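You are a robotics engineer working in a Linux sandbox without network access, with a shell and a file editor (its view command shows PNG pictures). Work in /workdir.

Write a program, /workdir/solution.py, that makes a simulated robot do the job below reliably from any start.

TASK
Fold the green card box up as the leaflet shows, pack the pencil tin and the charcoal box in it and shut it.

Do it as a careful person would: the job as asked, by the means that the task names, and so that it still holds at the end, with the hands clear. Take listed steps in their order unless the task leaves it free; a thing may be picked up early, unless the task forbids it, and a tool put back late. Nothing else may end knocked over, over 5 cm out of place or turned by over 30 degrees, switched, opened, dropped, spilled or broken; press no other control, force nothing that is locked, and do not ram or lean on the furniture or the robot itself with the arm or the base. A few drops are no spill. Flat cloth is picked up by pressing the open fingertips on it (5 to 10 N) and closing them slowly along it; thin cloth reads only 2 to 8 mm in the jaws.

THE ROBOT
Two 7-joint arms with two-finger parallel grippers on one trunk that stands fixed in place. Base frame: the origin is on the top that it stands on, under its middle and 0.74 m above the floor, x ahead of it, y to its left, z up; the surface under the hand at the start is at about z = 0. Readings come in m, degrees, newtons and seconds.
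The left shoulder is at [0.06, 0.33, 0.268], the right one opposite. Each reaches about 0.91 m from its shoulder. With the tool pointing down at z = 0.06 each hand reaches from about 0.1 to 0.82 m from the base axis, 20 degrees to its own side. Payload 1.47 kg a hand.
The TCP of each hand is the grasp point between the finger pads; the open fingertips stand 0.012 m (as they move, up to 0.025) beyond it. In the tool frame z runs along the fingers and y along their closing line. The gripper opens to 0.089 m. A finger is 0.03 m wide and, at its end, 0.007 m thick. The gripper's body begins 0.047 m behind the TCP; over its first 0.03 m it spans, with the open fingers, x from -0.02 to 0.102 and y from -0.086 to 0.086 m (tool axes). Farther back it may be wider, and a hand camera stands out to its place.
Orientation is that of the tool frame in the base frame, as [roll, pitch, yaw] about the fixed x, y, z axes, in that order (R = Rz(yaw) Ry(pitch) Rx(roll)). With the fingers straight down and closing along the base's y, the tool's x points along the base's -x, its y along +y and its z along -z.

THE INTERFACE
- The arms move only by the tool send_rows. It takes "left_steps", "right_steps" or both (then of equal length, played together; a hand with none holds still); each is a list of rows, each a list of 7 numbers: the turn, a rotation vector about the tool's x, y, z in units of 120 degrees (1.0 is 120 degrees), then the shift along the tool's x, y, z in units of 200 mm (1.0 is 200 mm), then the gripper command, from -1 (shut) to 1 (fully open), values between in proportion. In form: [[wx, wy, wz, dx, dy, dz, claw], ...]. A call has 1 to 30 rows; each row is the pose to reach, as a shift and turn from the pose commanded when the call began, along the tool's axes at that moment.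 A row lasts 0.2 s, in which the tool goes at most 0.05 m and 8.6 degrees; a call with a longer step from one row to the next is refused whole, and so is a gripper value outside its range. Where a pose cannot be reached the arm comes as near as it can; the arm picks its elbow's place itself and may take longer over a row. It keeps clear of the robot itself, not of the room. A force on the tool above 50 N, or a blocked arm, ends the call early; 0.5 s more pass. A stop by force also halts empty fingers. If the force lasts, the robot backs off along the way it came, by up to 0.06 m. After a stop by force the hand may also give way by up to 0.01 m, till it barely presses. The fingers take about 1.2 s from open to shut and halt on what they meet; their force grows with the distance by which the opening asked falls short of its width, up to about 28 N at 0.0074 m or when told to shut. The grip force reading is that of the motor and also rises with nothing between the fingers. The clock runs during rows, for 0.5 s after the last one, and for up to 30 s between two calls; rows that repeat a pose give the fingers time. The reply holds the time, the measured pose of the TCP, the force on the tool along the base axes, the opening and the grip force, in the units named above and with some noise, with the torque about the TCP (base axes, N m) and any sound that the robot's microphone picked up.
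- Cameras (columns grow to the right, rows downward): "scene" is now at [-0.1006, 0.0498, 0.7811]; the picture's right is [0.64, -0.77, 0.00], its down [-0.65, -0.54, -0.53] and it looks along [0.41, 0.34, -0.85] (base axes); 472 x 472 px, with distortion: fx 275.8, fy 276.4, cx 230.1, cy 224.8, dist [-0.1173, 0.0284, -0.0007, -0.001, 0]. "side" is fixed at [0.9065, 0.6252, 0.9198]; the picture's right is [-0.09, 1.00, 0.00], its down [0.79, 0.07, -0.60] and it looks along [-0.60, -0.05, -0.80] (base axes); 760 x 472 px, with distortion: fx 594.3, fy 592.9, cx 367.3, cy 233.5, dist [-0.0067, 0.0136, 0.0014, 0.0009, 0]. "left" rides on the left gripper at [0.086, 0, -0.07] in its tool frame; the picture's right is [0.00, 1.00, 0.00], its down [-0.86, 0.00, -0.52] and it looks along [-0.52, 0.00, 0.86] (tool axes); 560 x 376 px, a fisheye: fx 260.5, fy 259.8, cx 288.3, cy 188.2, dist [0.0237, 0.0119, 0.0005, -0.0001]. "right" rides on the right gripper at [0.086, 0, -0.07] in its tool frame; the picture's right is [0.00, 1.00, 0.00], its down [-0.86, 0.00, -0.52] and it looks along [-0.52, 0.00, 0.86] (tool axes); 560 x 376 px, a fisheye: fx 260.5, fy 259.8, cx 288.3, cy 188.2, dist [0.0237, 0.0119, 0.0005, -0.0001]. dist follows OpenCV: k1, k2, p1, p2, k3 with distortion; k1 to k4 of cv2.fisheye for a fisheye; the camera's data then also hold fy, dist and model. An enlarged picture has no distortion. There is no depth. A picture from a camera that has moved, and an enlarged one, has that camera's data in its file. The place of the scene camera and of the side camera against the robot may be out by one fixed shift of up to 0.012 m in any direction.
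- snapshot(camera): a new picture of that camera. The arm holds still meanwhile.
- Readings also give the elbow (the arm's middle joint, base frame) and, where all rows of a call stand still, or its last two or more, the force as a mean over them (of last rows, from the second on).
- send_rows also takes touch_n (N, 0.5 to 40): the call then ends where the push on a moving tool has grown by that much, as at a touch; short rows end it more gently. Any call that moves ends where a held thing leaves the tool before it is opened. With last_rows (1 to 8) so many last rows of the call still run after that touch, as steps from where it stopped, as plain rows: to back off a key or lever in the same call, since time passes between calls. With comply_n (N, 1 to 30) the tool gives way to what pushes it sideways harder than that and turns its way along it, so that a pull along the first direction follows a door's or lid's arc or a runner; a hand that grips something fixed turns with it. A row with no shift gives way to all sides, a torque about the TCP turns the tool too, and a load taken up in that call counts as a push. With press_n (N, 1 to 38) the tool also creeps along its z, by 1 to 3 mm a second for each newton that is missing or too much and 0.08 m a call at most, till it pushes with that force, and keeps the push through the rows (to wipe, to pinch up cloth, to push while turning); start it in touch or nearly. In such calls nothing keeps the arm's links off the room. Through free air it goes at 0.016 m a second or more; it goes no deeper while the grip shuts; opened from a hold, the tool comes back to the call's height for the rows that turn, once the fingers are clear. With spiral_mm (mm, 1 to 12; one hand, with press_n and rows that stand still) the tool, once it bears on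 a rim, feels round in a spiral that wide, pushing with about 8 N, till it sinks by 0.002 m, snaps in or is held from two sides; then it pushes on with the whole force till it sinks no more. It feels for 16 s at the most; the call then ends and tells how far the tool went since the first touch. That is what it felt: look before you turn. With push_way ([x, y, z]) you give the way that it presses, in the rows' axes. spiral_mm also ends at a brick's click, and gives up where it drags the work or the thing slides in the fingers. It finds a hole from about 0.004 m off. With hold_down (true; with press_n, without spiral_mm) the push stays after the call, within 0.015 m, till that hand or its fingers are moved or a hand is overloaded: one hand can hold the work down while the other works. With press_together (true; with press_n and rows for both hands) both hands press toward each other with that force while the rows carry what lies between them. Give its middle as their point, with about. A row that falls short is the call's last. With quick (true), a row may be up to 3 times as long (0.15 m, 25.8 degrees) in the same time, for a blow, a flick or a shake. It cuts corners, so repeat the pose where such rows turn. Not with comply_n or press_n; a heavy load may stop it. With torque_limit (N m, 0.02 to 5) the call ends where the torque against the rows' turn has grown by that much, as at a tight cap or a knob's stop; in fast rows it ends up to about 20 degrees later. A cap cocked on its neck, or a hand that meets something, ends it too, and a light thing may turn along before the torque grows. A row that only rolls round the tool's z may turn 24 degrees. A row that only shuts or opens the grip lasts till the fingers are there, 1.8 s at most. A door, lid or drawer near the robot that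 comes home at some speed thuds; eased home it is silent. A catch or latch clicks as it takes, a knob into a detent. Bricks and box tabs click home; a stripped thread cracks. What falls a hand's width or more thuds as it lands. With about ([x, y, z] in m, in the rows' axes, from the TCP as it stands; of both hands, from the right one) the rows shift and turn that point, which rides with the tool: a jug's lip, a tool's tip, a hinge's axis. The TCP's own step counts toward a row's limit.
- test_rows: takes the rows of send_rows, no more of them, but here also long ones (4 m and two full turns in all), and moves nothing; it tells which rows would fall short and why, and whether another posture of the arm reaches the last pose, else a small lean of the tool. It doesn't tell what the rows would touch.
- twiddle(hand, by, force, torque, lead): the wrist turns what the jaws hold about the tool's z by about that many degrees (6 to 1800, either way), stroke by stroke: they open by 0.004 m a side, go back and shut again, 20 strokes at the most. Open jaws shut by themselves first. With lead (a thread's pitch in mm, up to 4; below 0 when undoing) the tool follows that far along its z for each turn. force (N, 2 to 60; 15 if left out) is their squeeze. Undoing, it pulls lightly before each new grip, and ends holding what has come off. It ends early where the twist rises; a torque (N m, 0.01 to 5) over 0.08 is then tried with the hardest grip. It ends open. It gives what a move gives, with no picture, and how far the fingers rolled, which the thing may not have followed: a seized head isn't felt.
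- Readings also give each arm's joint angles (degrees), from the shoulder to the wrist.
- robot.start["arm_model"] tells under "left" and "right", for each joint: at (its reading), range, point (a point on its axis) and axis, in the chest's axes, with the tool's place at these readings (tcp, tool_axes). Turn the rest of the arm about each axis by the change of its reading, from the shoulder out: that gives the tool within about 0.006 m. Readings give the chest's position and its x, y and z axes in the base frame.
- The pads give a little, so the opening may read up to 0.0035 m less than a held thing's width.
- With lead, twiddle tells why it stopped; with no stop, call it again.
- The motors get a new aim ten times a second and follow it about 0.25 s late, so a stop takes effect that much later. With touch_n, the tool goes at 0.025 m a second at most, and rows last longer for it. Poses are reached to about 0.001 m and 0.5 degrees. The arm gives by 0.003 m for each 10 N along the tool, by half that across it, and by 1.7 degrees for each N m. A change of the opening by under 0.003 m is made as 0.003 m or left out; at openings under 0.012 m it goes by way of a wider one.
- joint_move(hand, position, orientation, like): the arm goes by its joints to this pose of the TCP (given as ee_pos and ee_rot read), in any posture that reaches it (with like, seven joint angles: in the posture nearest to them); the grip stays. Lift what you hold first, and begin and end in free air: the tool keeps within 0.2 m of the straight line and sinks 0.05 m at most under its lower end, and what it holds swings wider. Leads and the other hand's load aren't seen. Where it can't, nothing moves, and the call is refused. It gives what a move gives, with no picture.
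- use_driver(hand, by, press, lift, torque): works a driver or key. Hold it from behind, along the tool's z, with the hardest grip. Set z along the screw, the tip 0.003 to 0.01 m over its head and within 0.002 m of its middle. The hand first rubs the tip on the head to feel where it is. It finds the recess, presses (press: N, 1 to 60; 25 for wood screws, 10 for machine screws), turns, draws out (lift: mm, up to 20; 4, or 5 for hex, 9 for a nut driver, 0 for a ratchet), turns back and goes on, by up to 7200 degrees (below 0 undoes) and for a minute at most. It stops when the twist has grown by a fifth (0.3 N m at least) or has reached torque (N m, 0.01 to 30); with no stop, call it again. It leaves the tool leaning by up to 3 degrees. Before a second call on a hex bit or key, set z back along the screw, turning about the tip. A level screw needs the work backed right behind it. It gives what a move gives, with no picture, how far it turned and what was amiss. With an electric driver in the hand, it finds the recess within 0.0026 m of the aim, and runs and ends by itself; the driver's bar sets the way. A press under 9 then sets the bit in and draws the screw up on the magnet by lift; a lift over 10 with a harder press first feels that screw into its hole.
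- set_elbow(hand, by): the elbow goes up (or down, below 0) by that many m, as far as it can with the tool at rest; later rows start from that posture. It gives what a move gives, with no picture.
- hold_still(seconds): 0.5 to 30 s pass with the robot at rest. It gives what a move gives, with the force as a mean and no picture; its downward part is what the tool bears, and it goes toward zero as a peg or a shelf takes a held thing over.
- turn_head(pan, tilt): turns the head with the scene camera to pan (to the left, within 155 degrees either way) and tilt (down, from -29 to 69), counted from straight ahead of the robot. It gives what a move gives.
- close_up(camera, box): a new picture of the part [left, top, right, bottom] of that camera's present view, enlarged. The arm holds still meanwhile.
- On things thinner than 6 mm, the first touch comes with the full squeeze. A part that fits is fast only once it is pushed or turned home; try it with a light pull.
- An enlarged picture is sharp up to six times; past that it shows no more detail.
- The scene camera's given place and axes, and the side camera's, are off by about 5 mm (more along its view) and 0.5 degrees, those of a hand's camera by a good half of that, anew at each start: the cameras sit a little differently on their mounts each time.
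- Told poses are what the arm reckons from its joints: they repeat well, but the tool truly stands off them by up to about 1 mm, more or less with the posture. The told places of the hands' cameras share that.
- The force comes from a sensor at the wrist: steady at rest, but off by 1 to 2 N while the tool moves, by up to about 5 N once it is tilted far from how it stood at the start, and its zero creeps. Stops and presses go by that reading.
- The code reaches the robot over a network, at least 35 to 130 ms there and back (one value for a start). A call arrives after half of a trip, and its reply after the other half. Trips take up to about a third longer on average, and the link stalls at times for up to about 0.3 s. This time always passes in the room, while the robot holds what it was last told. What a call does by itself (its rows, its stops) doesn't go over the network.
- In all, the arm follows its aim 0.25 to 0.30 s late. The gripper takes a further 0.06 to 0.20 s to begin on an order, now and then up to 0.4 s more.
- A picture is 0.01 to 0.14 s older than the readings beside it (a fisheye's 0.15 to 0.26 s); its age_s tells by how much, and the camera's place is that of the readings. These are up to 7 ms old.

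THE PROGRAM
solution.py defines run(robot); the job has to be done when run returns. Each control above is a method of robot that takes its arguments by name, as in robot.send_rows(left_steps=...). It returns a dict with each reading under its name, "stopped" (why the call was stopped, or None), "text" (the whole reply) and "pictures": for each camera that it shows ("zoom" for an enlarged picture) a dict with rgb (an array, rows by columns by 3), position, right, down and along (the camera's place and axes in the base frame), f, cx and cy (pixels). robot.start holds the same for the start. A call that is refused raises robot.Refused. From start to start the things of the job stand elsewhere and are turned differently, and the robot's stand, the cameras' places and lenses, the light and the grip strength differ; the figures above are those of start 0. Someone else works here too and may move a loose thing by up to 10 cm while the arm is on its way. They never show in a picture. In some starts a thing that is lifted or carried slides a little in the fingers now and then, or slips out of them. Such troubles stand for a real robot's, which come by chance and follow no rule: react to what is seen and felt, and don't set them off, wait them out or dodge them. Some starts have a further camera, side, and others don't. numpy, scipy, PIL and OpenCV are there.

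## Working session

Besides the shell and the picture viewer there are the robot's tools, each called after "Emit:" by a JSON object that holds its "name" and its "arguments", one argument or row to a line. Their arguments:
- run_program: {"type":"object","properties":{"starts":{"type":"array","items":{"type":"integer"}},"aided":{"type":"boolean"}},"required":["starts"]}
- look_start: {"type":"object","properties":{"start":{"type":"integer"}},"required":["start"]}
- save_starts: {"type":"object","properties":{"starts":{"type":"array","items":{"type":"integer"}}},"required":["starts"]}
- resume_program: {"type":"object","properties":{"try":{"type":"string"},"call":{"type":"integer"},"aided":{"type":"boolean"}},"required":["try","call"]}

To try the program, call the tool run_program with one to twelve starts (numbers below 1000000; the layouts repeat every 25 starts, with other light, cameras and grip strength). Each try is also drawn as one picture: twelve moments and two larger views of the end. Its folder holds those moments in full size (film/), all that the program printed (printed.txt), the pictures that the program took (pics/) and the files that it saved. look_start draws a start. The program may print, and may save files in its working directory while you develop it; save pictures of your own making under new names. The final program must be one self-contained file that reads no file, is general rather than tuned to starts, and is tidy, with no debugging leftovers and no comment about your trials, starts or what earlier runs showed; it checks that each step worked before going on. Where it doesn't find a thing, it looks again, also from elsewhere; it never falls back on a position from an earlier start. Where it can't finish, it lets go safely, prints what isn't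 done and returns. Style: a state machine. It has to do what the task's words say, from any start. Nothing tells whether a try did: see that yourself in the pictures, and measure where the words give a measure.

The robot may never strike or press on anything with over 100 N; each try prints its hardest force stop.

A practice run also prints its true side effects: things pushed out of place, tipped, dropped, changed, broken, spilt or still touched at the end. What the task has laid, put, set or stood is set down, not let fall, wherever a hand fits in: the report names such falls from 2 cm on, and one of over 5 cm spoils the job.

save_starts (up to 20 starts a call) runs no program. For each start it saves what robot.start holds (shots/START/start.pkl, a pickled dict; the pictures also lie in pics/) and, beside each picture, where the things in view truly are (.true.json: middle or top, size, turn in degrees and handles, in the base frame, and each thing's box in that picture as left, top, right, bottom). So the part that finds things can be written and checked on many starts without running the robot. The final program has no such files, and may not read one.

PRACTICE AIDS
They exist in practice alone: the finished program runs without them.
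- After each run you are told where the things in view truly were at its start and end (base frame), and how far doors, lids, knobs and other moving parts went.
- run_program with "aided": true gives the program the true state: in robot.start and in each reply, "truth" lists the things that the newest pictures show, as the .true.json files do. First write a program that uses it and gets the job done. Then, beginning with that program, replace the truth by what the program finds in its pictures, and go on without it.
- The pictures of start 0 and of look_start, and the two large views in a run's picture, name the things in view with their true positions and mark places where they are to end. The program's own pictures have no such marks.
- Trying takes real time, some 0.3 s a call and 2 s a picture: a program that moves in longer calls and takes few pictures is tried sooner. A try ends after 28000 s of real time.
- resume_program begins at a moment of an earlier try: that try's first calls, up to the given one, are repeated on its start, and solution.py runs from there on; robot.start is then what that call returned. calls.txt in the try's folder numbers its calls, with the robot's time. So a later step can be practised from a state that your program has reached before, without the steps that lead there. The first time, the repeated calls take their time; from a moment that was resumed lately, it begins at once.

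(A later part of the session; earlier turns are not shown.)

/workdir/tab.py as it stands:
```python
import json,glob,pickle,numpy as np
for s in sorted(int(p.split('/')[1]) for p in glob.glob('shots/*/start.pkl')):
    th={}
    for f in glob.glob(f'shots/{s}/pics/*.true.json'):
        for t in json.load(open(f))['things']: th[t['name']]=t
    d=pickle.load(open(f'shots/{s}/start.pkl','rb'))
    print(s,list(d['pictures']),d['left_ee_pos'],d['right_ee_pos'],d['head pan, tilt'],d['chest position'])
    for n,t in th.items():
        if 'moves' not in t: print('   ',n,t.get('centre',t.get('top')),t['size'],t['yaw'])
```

```bash
cd /workdir; cat maps.py; python3 tab.py | cut -c1-200; python3 maps.py 0 1 2 4 5 6 7 8 9 10 11 12
```

```text
import pickle,json,sys
from lib import *
from geo import truth
half=[(0,-184),(31,-184),(31,-187),(64,-187),(64,-184),(80.5,-184),(83,-137),(88,-131),(88,-81),(90.5,-81),(90.5,-137),(123.5,-137),(134,-118),(136,-78),(136,78),(134,117.5),(123.5,135),(90.5,135),(86,131),(83,136),(105,146),(118,162),(123.5,180),(123.5,260),(110,275),(83,277),(77,284),(65,324),(0,324)]
OUT=np.array(half+[(-x,y) for x,y in half[::-1]])/1000
def draw(s):
    st=pickle.load(open(f'shots/{s}/start.pkl','rb')); th=truth(s)
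    res=0.004; xr=(-0.35,0.95); yr=(-0.7,1.0)
    im=ortho(st['pictures']['side'],np.eye(4),xr,yr,res,0); im2=ortho(st['pictures']['scene'],np.eye(4),xr,yr,res,0)
    m=im.sum(-1)==0; im[m]=im2[m]; im=im.copy()
    px=lambda P:np.int32(np.stack([(P[:,0]-xr[0])/res,(yr[1]-P[:,1])/res],1))
    for n,t in th.items():
        R=Rz(t.get('yaw',0))[:2,:2]; c=np.array(t.get('centre',[0,0])[:2])
        if n=='green card box': cv2.polylines(im,[px(OUT@R.T+c)],True,(0,255,0),1)
        elif any(k in n for k in('tin','charcoal','leaflet')):
            a,b_=t['size'][:2]; cv2.polylines(im,[px(np.array([[a,b_],[a,-b_],[-a,-b_],[-a,b_]])/2@R.T+c)],True,(255,255,0) if 'leaf' in n else (0,200,255),1)
    for c,r in(((0.06,0.33),0.063),((0.06,-0.33),0.063),((-0.02,0),0.05),((0.06,0.33),0.71),((0.06,-0.33),0.71)):
        cv2.circle(im,tuple(int(v) for v in px(np.array([c]))[0]),int(r/res),(255,0,255),1)
    cv2.putText(im,str(s),(5,20),0,0.7,(255,255,255),2)
    return im
if __name__=='__main__':
    ims=[draw(int(s)) for s in sys.argv[1:]]
    save('/tmp/a.png',np.vstack([np.hstack(ims[i:i+4]) for i in range(0,len(ims),4)]))
0 ['scene', 'right', 'left', 'side'] [0.362, 0.4954, 0.3226] [0.5208, 0.014, 0.239] [39.9, 57.7] [0.0, 0.0001, 0.268]
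    green card box [0.382, 0.464, 0.002] [0.173, 0.163, 0.003] 139.0
    pencil tin [0.565, 0.709, 0.009] [0.128, 0.044, 0.017] -103.0
    green card box inside [0.381, 0.463, 0.003] [0.146, 0.126] 139.0
    charcoal box [0.085, 0.18, 0.009] [0.115, 0.038, 0.018] 90.0
    green card box leaflet [0.55, 0.288, 0.133] [0.42, 0.193, 0.265] -133.0
1 ['scene', 'right', 'left', 'side'] [0.3882, -0.0521, 0.2881] [0.0686, -0.7307, 0.2867] [-29.7, 71.7] [0.0001, -0.0001, 0.2681]
    green card box [0.122, -0.154, 0.002] [0.173, 0.163, 0.003] -173.0
    pencil tin [0.03, 0.145, 0.009] [0.128, 0.044, 0.017] -52.0
    green card box inside [0.122, -0.156, 0.003] [0.146, 0.126] -173.0
    charcoal box [0.04, -0.566, 0.009] [0.115, 0.038, 0.018] 146.0
    green card box leaflet [0.414, -0.231, 0.133] [0.42, 0.193, 0.265] -85.0
2 ['scene', 'right', 'left', 'side'] [0.4324, 0.473, 0.254] [0.3889, 0.0483, 0.316] [35.7, 55.3] [-0.0002, 0.0001, 0.268]
    green card box [0.345, 0.404, 0.002] [0.173, 0.163, 0.003] 107.0
    pencil tin [0.608, 0.625, 0.009] [0.128, 0.044, 0.017] -2.0
    green card box inside [0.343, 0.404, 0.003] [0.146, 0.126] 107.0
    charcoal box [0.135, 0.136, 0.009] [0.115, 0.038, 0.018] -134.0
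    green card box leaflet [0.568, 0.146, 0.133] [0.42, 0.193, 0.265] -118.0
4 ['scene', 'right', 'left', 'side'] [0.4538, -0.0888, 0.2927] [0.4447, -0.4611, 0.2717] [-34.9, 68.4] [-0.0, -0.0, 0.2681]
    green card box [0.012, -0.157, 0.002] [0.173, 0.163, 0.003] -167.0
    pencil tin [0.162, 0.143, 0.009] [0.128, 0.044, 0.017] 80.0
    green card box inside [0.013, -0.159, 0.003] [0.146, 0.126] -167.0
    charcoal box [0.026, -0.557, 0.009] [0.115, 0.038, 0.018] 13.0
    green card box leaflet [0.395, -0.135, 0.133] [0.42, 0.193, 0.265] -83.0
5 ['scene', 'right', 'left', 'side'] [0.0685, 0.7305, 0.3011] [0.4629, 0.0014, 0.2667] [65.3, 67.8] [0.0, -0.0001, 0.2679]
    green card box [0.016, 0.558, 0.002] [0.173, 0.163, 0.003] -177.0
    pencil tin [0.021, 0.814, 0.009] [0.128, 0.044, 0.017] 29.0
    green card box inside [0.016, 0.556, 0.003] [0.146, 0.126] -177.0
    charcoal box [0.08, 0.156, 0.009] [0.115, 0.038, 0.018] -84.0
    green card box leaflet [0.363, 0.364, 0.133] [0.42, 0.193, 0.265] -80.0
6 ['scene', 'right', 'left', 'side'] [0.0685, 0.7303, 0.2483] [0.4586, 0.0629, 0.2606] [32.7, 60.6] [0.0001, -0.0, 0.268]
    green card box [0.297, 0.447, 0.002] [0.173, 0.163, 0.003] 127.0
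    pencil tin [0.553, 0.568, 0.009] [0.128, 0.044, 0.017] -126.0
    green card box inside [0.295, 0.446, 0.003] [0.146, 0.126] 127.0
    charcoal box [0.081, 0.094, 0.009] [0.115, 0.038, 0.018] -56.0
    green card box leaflet [0.448, 0.115, 0.133] [0.42, 0.193, 0.265] -143.0
7 ['scene', 'right', 'left', 'side'] [0.3644, 0.526, 0.3332] [0.4628, 0.0097, 0.3133] [30.5, 62.3] [-0.0001, -0.0001, 0.268]
    green card box [0.32, 0.384, 0.002] [0.173, 0.163, 0.003] 133.0
    pencil tin [0.557, 0.573, 0.009] [0.128, 0.044, 0.017] -114.0
    green card box inside [0.319, 0.383, 0.003] [0.146, 0.126] 133.0
    charcoal box [0.012, 0.135, 0.009] [0.115, 0.038, 0.018] 160.0
    green card box leaflet [0.562, 0.217, 0.133] [0.42, 0.193, 0.265] -140.0
8 ['scene', 'right', 'left', 'side'] [0.0688, 0.7304, 0.3435] [0.4623, 0.0183, 0.3312] [47.0, 60.1] [-0.0, -0.0001, 0.268]
    green card box [0.249, 0.457, 0.002] [0.173, 0.163, 0.003] 113.0
    pencil tin [0.496, 0.642, 0.009] [0.128, 0.044, 0.017] 113.0
    green card box inside [0.248, 0.456, 0.003] [0.146, 0.126] 113.0
    charcoal box [0.016, 0.183, 0.009] [0.115, 0.038, 0.018] -19.0
    green card box leaflet [0.467, 0.089, 0.133] [0.42, 0.193, 0.265] -123.0
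9 ['scene', 'right', 'left', 'side'] [0.4216, 0.475, 0.2658] [0.3842, 0.077, 0.304] [41.3, 59.6] [0.0001, 0.0001, 0.268]
    green card box [0.341, 0.448, 0.002] [0.173, 0.163, 0.003] 154.0
    pencil tin [0.495, 0.704, 0.009] [0.128, 0.044, 0.017] 146.0
    green card box inside [0.34, 0.446, 0.003] [0.146, 0.126] 154.0
    charcoal box [0.04, 0.147, 0.009] [0.115, 0.038, 0.018] -39.0
    green card box leaflet [0.472, 0.162, 0.133] [0.42, 0.193, 0.265] -129.0
10 ['scene', 'right', 'left', 'side'] [0.3516, 0.5357, 0.3428] [0.462, 0.0287, 0.2613] [53.8, 51.4] [-0.0, -0.0001, 0.268]
    green card box [0.368, 0.472, 0.002] [0.173, 0.163, 0.003] 168.0
    pencil tin [0.614, 0.692, 0.009] [0.128, 0.044, 0.017] -17.0
    green card box inside [0.368, 0.47, 0.003] [0.146, 0.126] 168.0
    charcoal box [0.121, 0.204, 0.009] [0.115, 0.038, 0.018] -1.0
    green card box leaflet [0.694, 0.276, 0.133] [0.42, 0.193, 0.265] -121.0
11 ['scene', 'right', 'left', 'side'] [0.0683, 0.7306, 0.3279] [0.4624, 0.0074, 0.3253] [18.6, 53.7] [0.0002, -0.0001, 0.2679]
    green card box [0.315, 0.425, 0.002] [0.173, 0.163, 0.003] 108.0
    pencil tin [0.578, 0.695, 0.009] [0.128, 0.044, 0.017] -28.0
    green card box inside [0.314, 0.424, 0.003] [0.146, 0.126] 108.0
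    charcoal box [0.13, 0.132, 0.009] [0.115, 0.038, 0.018] 160.0
    green card box leaflet [0.614, 0.291, 0.133] [0.42, 0.193, 0.265] -138.0
12 ['scene', 'right', 'left', 'side'] [0.3899, 0.5086, 0.3034] [0.4628, 0.0081, 0.2377] [50.7, 65.4] [-0.0001, -0.0, 0.268]
    green card box [0.33, 0.453, 0.002] [0.173, 0.163, 0.003] 132.0
    pencil tin [0.535, 0.564, 0.009] [0.128, 0.044, 0.017] -44.0
    green card box inside [0.329, 0.452, 0.003] [0.146, 0.126] 132.0
    charcoal box [0.047, 0.141, 0.009] [0.115, 0.038, 0.018] 81.0
    green card box leaflet [0.502, 0.09, 0.133] [0.42, 0.193, 0.265] -142.0
13 ['scene', 'right', 'left', 'side'] [0.0683, 0.7305, 0.3103] [0.4627, 0.0034, 0.2411] [34.8, 59.2] [-0.0001, 0.0, 0.2682]
    green card box [0.289, 0.44, 0.002] [0.173, 0.163, 0.003] 147.0
    pencil tin [0.483, 0.658, 0.009] [0.128, 0.044, 0.017] -178.0
    green card box inside [0.288, 0.439, 0.003] [0.146, 0.126] 147.0
    charcoal box [0.049, 0.122, 0.009] [0.115, 0.038, 0.018] -61.0
    green card box leaflet [0.382, 0.127, 0.133] [0.42, 0.193, 0.265] -140.0
14 ['scene', 'right', 'left', 'side'] [0.0686, 0.7307, 0.3435] [0.3899, 0.0359, 0.3072] [37.2, 55.8] [-0.0, 0.0001, 0.2681]
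    green card box [0.261, 0.435, 0.002] [0.173, 0.163, 0.003] 122.0
    pencil tin [0.49, 0.646, 0.009] [0.128, 0.044, 0.017] -146.0
    green card box inside [0.259, 0.434, 0.003] [0.146, 0.126] 122.0
    charcoal box [0.09, 0.142, 0.009] [0.115, 0.038, 0.018] 155.0
    green card box leaflet [0.399, 0.173, 0.133] [0.42, 0.193, 0.265] -139.0
15 ['scene', 'right', 'left', 'side'] [0.068, 0.7306, 0.267] [0.3866, 0.0615, 0.2489] [36.1, 63.0] [-0.0002, -0.0001, 0.2682]
    green card box [0.27, 0.418, 0.002] [0.173, 0.163, 0.003] 163.0
    pencil tin [0.513, 0.617, 0.009] [0.128, 0.044, 0.017] -93.0
    green card box inside [0.27, 0.416, 0.003] [0.146, 0.126] 163.0
    charcoal box [-0.001, 0.129, 0.009] [0.115, 0.038, 0.018] -111.0
    green card box leaflet [0.457, 0.069, 0.133] [0.42, 0.193, 0.265] -144.0
16 ['scene', 'right', 'left', 'side'] [0.3936, 0.424, 0.343] [0.3171, 0.0467, 0.234] [51.8, 59.3] [0.0, 0.0001, 0.2679]
    green card box [0.341, 0.477, 0.002] [0.173, 0.163, 0.003] 112.0
    pencil tin [0.595, 0.679, 0.009] [0.128, 0.044, 0.017] 78.0
    green card box inside [0.34, 0.476, 0.003] [0.146, 0.126] 112.0
    charcoal box [0.076, 0.196, 0.009] [0.115, 0.038, 0.018] 179.0
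    green card box leaflet [0.491, 0.2, 0.133] [0.42, 0.193, 0.265] -145.0
17 ['scene', 'right', 'left', 'side'] [0.0687, 0.7311, 0.2649] [0.3888, 0.0446, 0.2906] [38.0, 62.7] [0.0002, -0.0001, 0.2679]
    green card box [0.298, 0.392, 0.002] [0.173, 0.163, 0.003] 122.0
    pencil tin [0.474, 0.62, 0.009] [0.128, 0.044, 0.017] 100.0
    green card box inside [0.297, 0.391, 0.003] [0.146, 0.126] 122.0
    charcoal box [0.005, 0.135, 0.009] [0.115, 0.038, 0.018] -82.0
    green card box leaflet [0.375, 0.063, 0.133] [0.42, 0.193, 0.265] -144.0
18 ['scene', 'right', 'left', 'side'] [0.1866, 0.7108, 0.3422] [0.4629, 0.0059, 0.332] [39.5, 60.9] [0.0001, 0.0001, 0.268]
    green card box [0.289, 0.377, 0.002] [0.173, 0.163, 0.003] 104.0
    pencil tin [0.525, 0.588, 0.009] [0.128, 0.044, 0.017] -128.0
    green card box inside [0.288, 0.376, 0.003] [0.146, 0.126] 104.0
    charcoal box [0.101, 0.093, 0.009] [0.115, 0.038, 0.018] -55.0
    green card box leaflet [0.55, 0.147, 0.133] [0.42, 0.193, 0.265] -151.0
19 ['scene', 'right', 'left', 'side'] [0.3493, 0.5374, 0.3423] [0.4623, 0.0224, 0.3308] [41.2, 61.6] [-0.0, -0.0, 0.2679]
    green card box [0.321, 0.373, 0.002] [0.173, 0.163, 0.003] 150.0
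    pencil tin [0.555, 0.575, 0.009] [0.128, 0.044, 0.017] 26.0
    green card box inside [0.32, 0.372, 0.003] [0.146, 0.126] 150.0
    charcoal box [0.034, 0.102, 0.009] [0.115, 0.038, 0.018] -26.0
    green card box leaflet [0.58, 0.198, 0.133] [0.42, 0.193, 0.265] -154.0
20 ['scene', 'right', 'left', 'side'] [0.3808, 0.5248, 0.3161] [0.4557, 0.0813, 0.2539] [33.6, 56.5] [-0.0001, 0.0001, 0.268]
    green card box [0.344, 0.386, 0.002] [0.173, 0.163, 0.003] 105.0
    pencil tin [0.614, 0.641, 0.009] [0.128, 0.044, 0.017] 149.0
    green card box inside [0.342, 0.385, 0.003] [0.146, 0.126] 105.0
    charcoal box [0.151, 0.165, 0.009] [0.115, 0.038, 0.018] 166.0
    green card box leaflet [0.665, 0.273, 0.133] [0.42, 0.193, 0.265] -144.0
21 ['scene', 'right', 'left', 'side'] [0.0684, 0.7303, 0.3417] [0.4578, 0.0691, 0.2771] [45.4, 60.8] [-0.0, -0.0, 0.2681]
    green card box [0.308, 0.415, 0.002] [0.173, 0.163, 0.003] 108.0
    pencil tin [0.556, 0.553, 0.009] [0.128, 0.044, 0.017] 174.0
    green card box inside [0.307, 0.415, 0.003] [0.146, 0.126] 108.0
    charcoal box [0.033, 0.152, 0.009] [0.115, 0.038, 0.018] 71.0
    green card box leaflet [0.565, 0.157, 0.133] [0.42, 0.193, 0.265] -132.0
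22 ['scene', 'right', 'left', 'side'] [0.3863, 0.5115, 0.3397] [0.4612, 0.044, 0.2584] [34.8, 57.8] [-0.0001, -0.0002, 0.2679]
    green card box [0.412, 0.491, 0.002] [0.173, 0.163, 0.003] 136.0
    pencil tin [0.615, 0.704, 0.009] [0.128, 0.044, 0.017] 160.0
    green card box inside [0.411, 0.49, 0.003] [0.146, 0.126] 136.0
    charcoal box [0.159, 0.185, 0.009] [0.115, 0.038, 0.018] 87.0
    green card box leaflet [0.654, 0.32, 0.133] [0.42, 0.193, 0.265] -132.0
24 ['scene', 'right', 'left', 'side'] [0.352, 0.5356, 0.3302] [0.4624, 0.0188, 0.3084] [36.8, 61.3] [-0.0001, 0.0001, 0.268]
    green card box [0.373, 0.474, 0.002] [0.173, 0.163, 0.003] 111.0
    pencil tin [0.598, 0.605, 0.009] [0.128, 0.044, 0.017] 126.0
    green card box inside [0.372, 0.473, 0.003] [0.146, 0.126] 111.0
    charcoal box [0.089, 0.09, 0.009] [0.115, 0.038, 0.018] 162.0
    green card box leaflet [0.433, 0.169, 0.133] [0.42, 0.193, 0.265] -142.0
28 ['scene', 'right', 'left', 'side'] [0.0687, 0.7298, 0.3077] [0.3842, 0.0753, 0.3384] [30.6, 61.9] [0.0, 0.0, 0.2681]
    green card box [0.305, 0.459, 0.002] [0.173, 0.163, 0.003] 123.0
    pencil tin [0.495, 0.636, 0.009] [0.128, 0.044, 0.017] 159.0
    green card box inside [0.303, 0.458, 0.003] [0.146, 0.126] 123.0
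    charcoal box [0.084, 0.095, 0.009] [0.115, 0.038, 0.018] 55.0
    green card box leaflet [0.487, 0.208, 0.133] [0.42, 0.193, 0.265] -144.0
```

View /tmp/a.png

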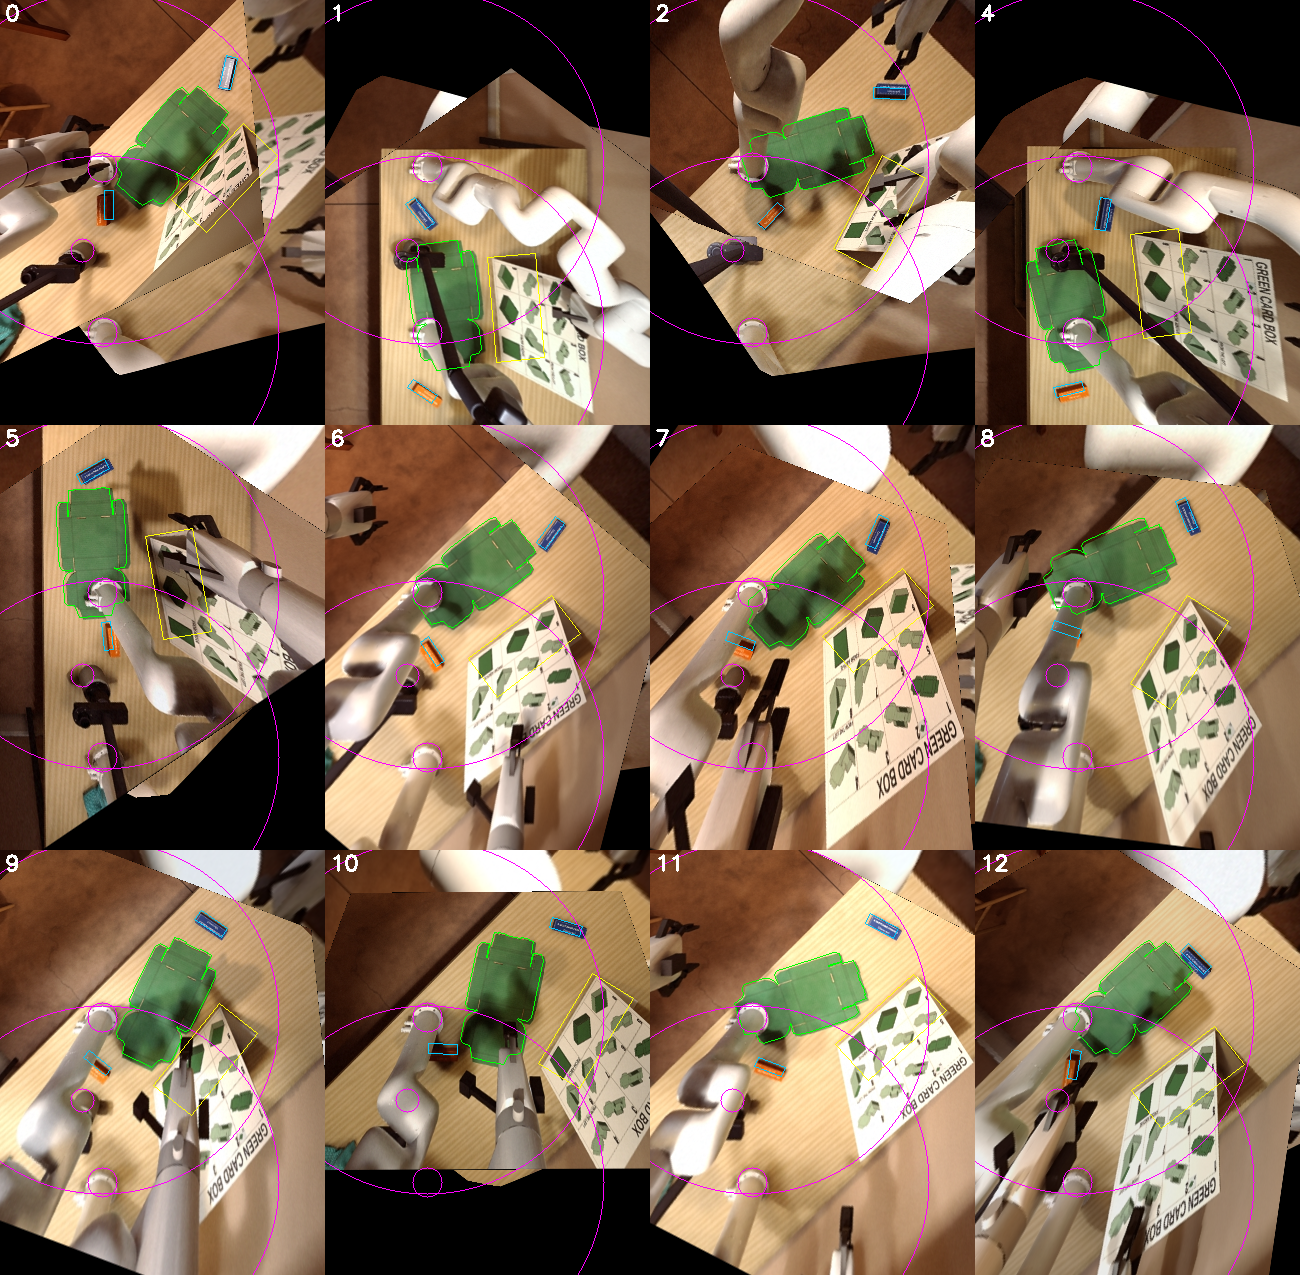

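```bash
cd /workdir && cat lib.py
```

```text
import numpy as np, cv2, time
from scipy.spatial.transform import Rotation as Rot, Slerp
np.set_printoptions(precision=4,suppress=True,linewidth=200)
def Rx(d): return Rot.from_euler('x',d,degrees=True).as_matrix()
def Ry(d): return Rot.from_euler('y',d,degrees=True).as_matrix()
def Rz(d): return Rot.from_euler('z',d,degrees=True).as_matrix()
def Rax(ax,d): 
    ax=np.array(ax,float); return Rot.from_rotvec(ax/np.linalg.norm(ax)*np.radians(d)).as_matrix()
def T(R=None,p=(0,0,0)):
    M=np.eye(4)
    if R is not None: M[:3,:3]=R
    M[:3,3]=p; return M
def about(ax,d,pt):
    return T(p=pt)@T(Rax(ax,d))@T(p=-np.array(pt,float))
def down(cam_dir):
    """fingers down, the tool's x (camera side) toward heading cam_dir (deg)"""
    return Rz(cam_dir)@Rx(180)
def project(pic,P):
    P=np.asarray(P,float); d=P-np.array(pic['position'])
    x=d@np.array(pic['right']);y=d@np.array(pic['down']);z=d@np.array(pic['along'])
    k=pic.get('dist'); fy=pic.get('fy',pic['f'])
    if pic.get('model')=='fisheye':
        r=np.hypot(x,y)+1e-12; th=np.arctan2(r,z); t2=th*th
        s=th*(1+t2*(k[0]+t2*(k[1]+t2*(k[2]+t2*k[3]))))/r
        u,v=x*s,y*s; ok=th<1.25
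    else:
        ok=z>0.01; z=np.maximum(z,0.01); u,v=x/z,y/z
        if k is not None:
            r2=u*u+v*v; ok&=r2<2; s=1+r2*(k[0]+r2*(k[1]+r2*k[4]))
            u,v=u*s+2*k[2]*u*v+k[3]*(r2+2*u*u),v*s+k[2]*(r2+2*v*v)+2*k[3]*u*v
    return np.where(ok[...,None],np.stack([pic['f']*u+pic['cx'],fy*v+pic['cy']],-1),-1e4)
def ortho(pic,M,xr,yr,res,z=0.003):
    xs=np.arange(xr[0],xr[1],res); ys=np.arange(yr[1],yr[0],-res)
    X,Y=np.meshgrid(xs,ys); P=np.stack([X,Y,np.full_like(X,z)],-1)@M[:3,:3].T+M[:3,3]
    uv=project(pic,P).astype(np.float32)
    return cv2.remap(np.ascontiguousarray(pic['rgb']),uv[...,0],uv[...,1],cv2.INTER_LINEAR)
def loadpic(path):
    import json
    from PIL import Image
    p=json.load(open(path.replace('.png','.json'))); p['rgb']=np.array(Image.open(path).convert('RGB')); return p
def save(name,rgb): cv2.imwrite(name,np.ascontiguousarray(rgb[...,::-1]))
def interp(A,B,s):
    rv=Rot.from_matrix(A[:3,:3].T@B[:3,:3]).as_rotvec()
    return T(A[:3,:3]@Rot.from_rotvec(rv*s).as_matrix(),A[:3,3]+(B[:3,3]-A[:3,3])*s)
def gap(A,B):
    return np.linalg.norm(A[:3,3]-B[:3,3]),np.degrees(Rot.from_matrix(A[:3,:3].T@B[:3,:3]).magnitude())
def claw(w): return float(np.clip(w/0.089*2-1,-1,1))
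class Bot:
    def __init__(s,robot):
        s.r=robot; s.last=robot.start; s.n=0; s.th={}
        s.cmd={h:s.meas(h) for h in('left','right')}
        s.w={h:s.last[h+'_gripper_width'] for h in('left','right')}
        s.note(s.last)
    def note(s,r):
        for t in r.get('truth') or []: s.th[t['name'].replace('green card box ','')]=t
    def meas(s,h): return T(Rot.from_euler('xyz',s.last[h+'_ee_rot'],degrees=True).as_matrix(),s.last[h+'_ee_pos'])
    def call(s,name,**k):
        r=getattr(s.r,name)(**k); s.n+=1; s.note(r)
        if 'left_ee_pos' in r: s.last=r
        return r
    def rows(s,h,poses,ws):
        C=s.cmd[h]; out=[]
        for P,w in zip(poses,ws):
            rv=Rot.from_matrix(C[:3,:3].T@P[:3,:3]).as_rotvec(degrees=True)/120
            d=C[:3,:3].T@(P[:3,3]-C[:3,3])/0.2
            out.append([float(v) for v in (*rv,*d)]+[claw(w)])
        return out
    def play(s,tracks,**k):
        """tracks: hand -> list of (pose,width), one per row"""
        n=len(next(iter(tracks.values()))); i=0; r=None
        while i<n:
            j=min(n,i+30)
            while True:
                a={h+'_steps':s.rows(h,[p for p,w in t[i:j]],[w for p,w in t[i:j]]) for h,t in tracks.items()}
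                if max(np.abs(np.array(v)[:,:6]).max() for v in a.values())<=1 or j==i+1: break
                j-=1
            r=s.call('send_rows',**a,**k)
            for h,t in tracks.items():
                s.cmd[h]=t[j-1][0]; s.w[h]=t[j-1][1]
                if r['stopped'] or 'press_n' in k or 'comply_n' in k: s.cmd[h]=s.meas(h)
            if r['stopped'] and 'left the tool' in r['stopped'] and not getattr(s,'carry',0):
                import re
                m=re.search(r'row (\d+)',r['stopped']); i+=max(0,int(m.group(1))-1) if m else j-i-1
                s.slips=getattr(s,'slips',0)+1
                if s.slips<50: continue
            if r['stopped']: return r
            i=j
        return r
    def track(s,h,way,step=0.04,turn=8):
        out=[]; A=s.cmd[h]; w0=s.w[h]
        for it in way:
            B,w=it if isinstance(it,tuple) else (it,w0)
            if B is None: B=A
            d,a=gap(A,B); n=max(1,int(np.ceil(max(d/step,a/turn,abs(w-w0)/0.015)-1e-6)))
            out+=[(interp(A,B,(i+1)/n),w0+(w-w0)*(i+1)/n) for i in range(n)]
            A=B; w0=w
        return out
    def go(s,h,*way,step=0.04,turn=8,**k):
        return s.play({h:s.track(h,way,step,turn)},**k)
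    def boxpose(s):
        th=s.th; a=np.radians(th['green card box']['yaw'])
        return T(Rz(np.degrees(a)),[*th['green card box']['centre'][:2],0])
    def angles(s):
        ab=lambda n:''.join(w[0] for w in n.split()).upper()
        return ' '.join(f"{ab(n)}={t['now']:.0f}" for n,t in sorted(s.th.items()) if 'now' in t and abs(t['now'])>1.6)
    def rep(s,tag,h='left',B=None):
        r=s.last; M=s.meas(h); b=s.th.get('green card box',{})
        Bi=np.linalg.inv(B) if B is not None else np.eye(4)
        print(f"{s.n} {tag} t={r['time']:.0f} p={np.round((Bi@M)[:3,3]*1000,1)} F={np.round(Bi[:3,:3]@r[h+'_ft_force'],1)} w={r[h+'_gripper_width']*1000:.1f} g={r[h+'_grip_force']} O={np.round(Bi[:3,:3]@r[('left' if h=='right' else 'right')+'_ft_force']).astype(int)} box={[int(v*1000) for v in b.get("centre",[])]},{b.get("yaw")},{b.get("tilt")} | {s.angles()}",r['stopped'] or '',r.get('sound') or r.get('sounds') or '')
def ext(w): return 0.0123+np.sqrt(0.055**2-(w/2-0.0089)**2)-0.042
def tip(R,p,w,side=0,off=0.0,x=0.0):
    """pose with rotation R whose fingertip point (side +-1 finger, off outward from its pad face) is at p"""
    return T(R,np.array(p,float)-R@np.array([x,side*(w/2+off),ext(w)]))
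def zoom(b,B,p=(0,0,0.03),half=110,cam='side'):
    pic=b.r.start['pictures'].get(cam) if not hasattr(b,'sidepic') else b.sidepic
    q=project(pic,(B@np.array([*p,1]))[:3])
    H,W=pic['rgb'].shape[:2]
    l=int(np.clip(q[0]-half,0,W-2*half)); hh=int(half*H/W); t=int(np.clip(q[1]-hh,0,H-2*hh))
    return b.call('close_up',camera=cam,box=[l,t,l+2*half,t+2*hh])
def _chk(s,h,tol=0.006):
    d,a=gap(s.cmd[h],s.meas(h))
    if d>tol or a>4 or (s.last['stopped'] and 'as much as' not in s.last['stopped']):
        print('NOT REACHED',h,round(d,4),round(a,1),s.last['stopped'],s.last[h+'_joint angles'],s.cmd[h][:3,3],s.meas(h)[:3,3],s.last[h+'_ft_force']); raise SystemExit
Bot.chk=_chk
def _servo(s,h,F,n=4,c=(0.0003,0.0003,0.00035),tol=1.2):
    """shift the commanded pose till the force on the tool (base axes) is F"""
    for i in range(n):
        e=np.array(s.last[h+'_ft_force'])-F
        if np.abs(e).max()<tol: break
        s.go(h,T(p=np.clip(e*c,-0.005,0.005))@s.cmd[h],None)
Bot.servo=_servo
```

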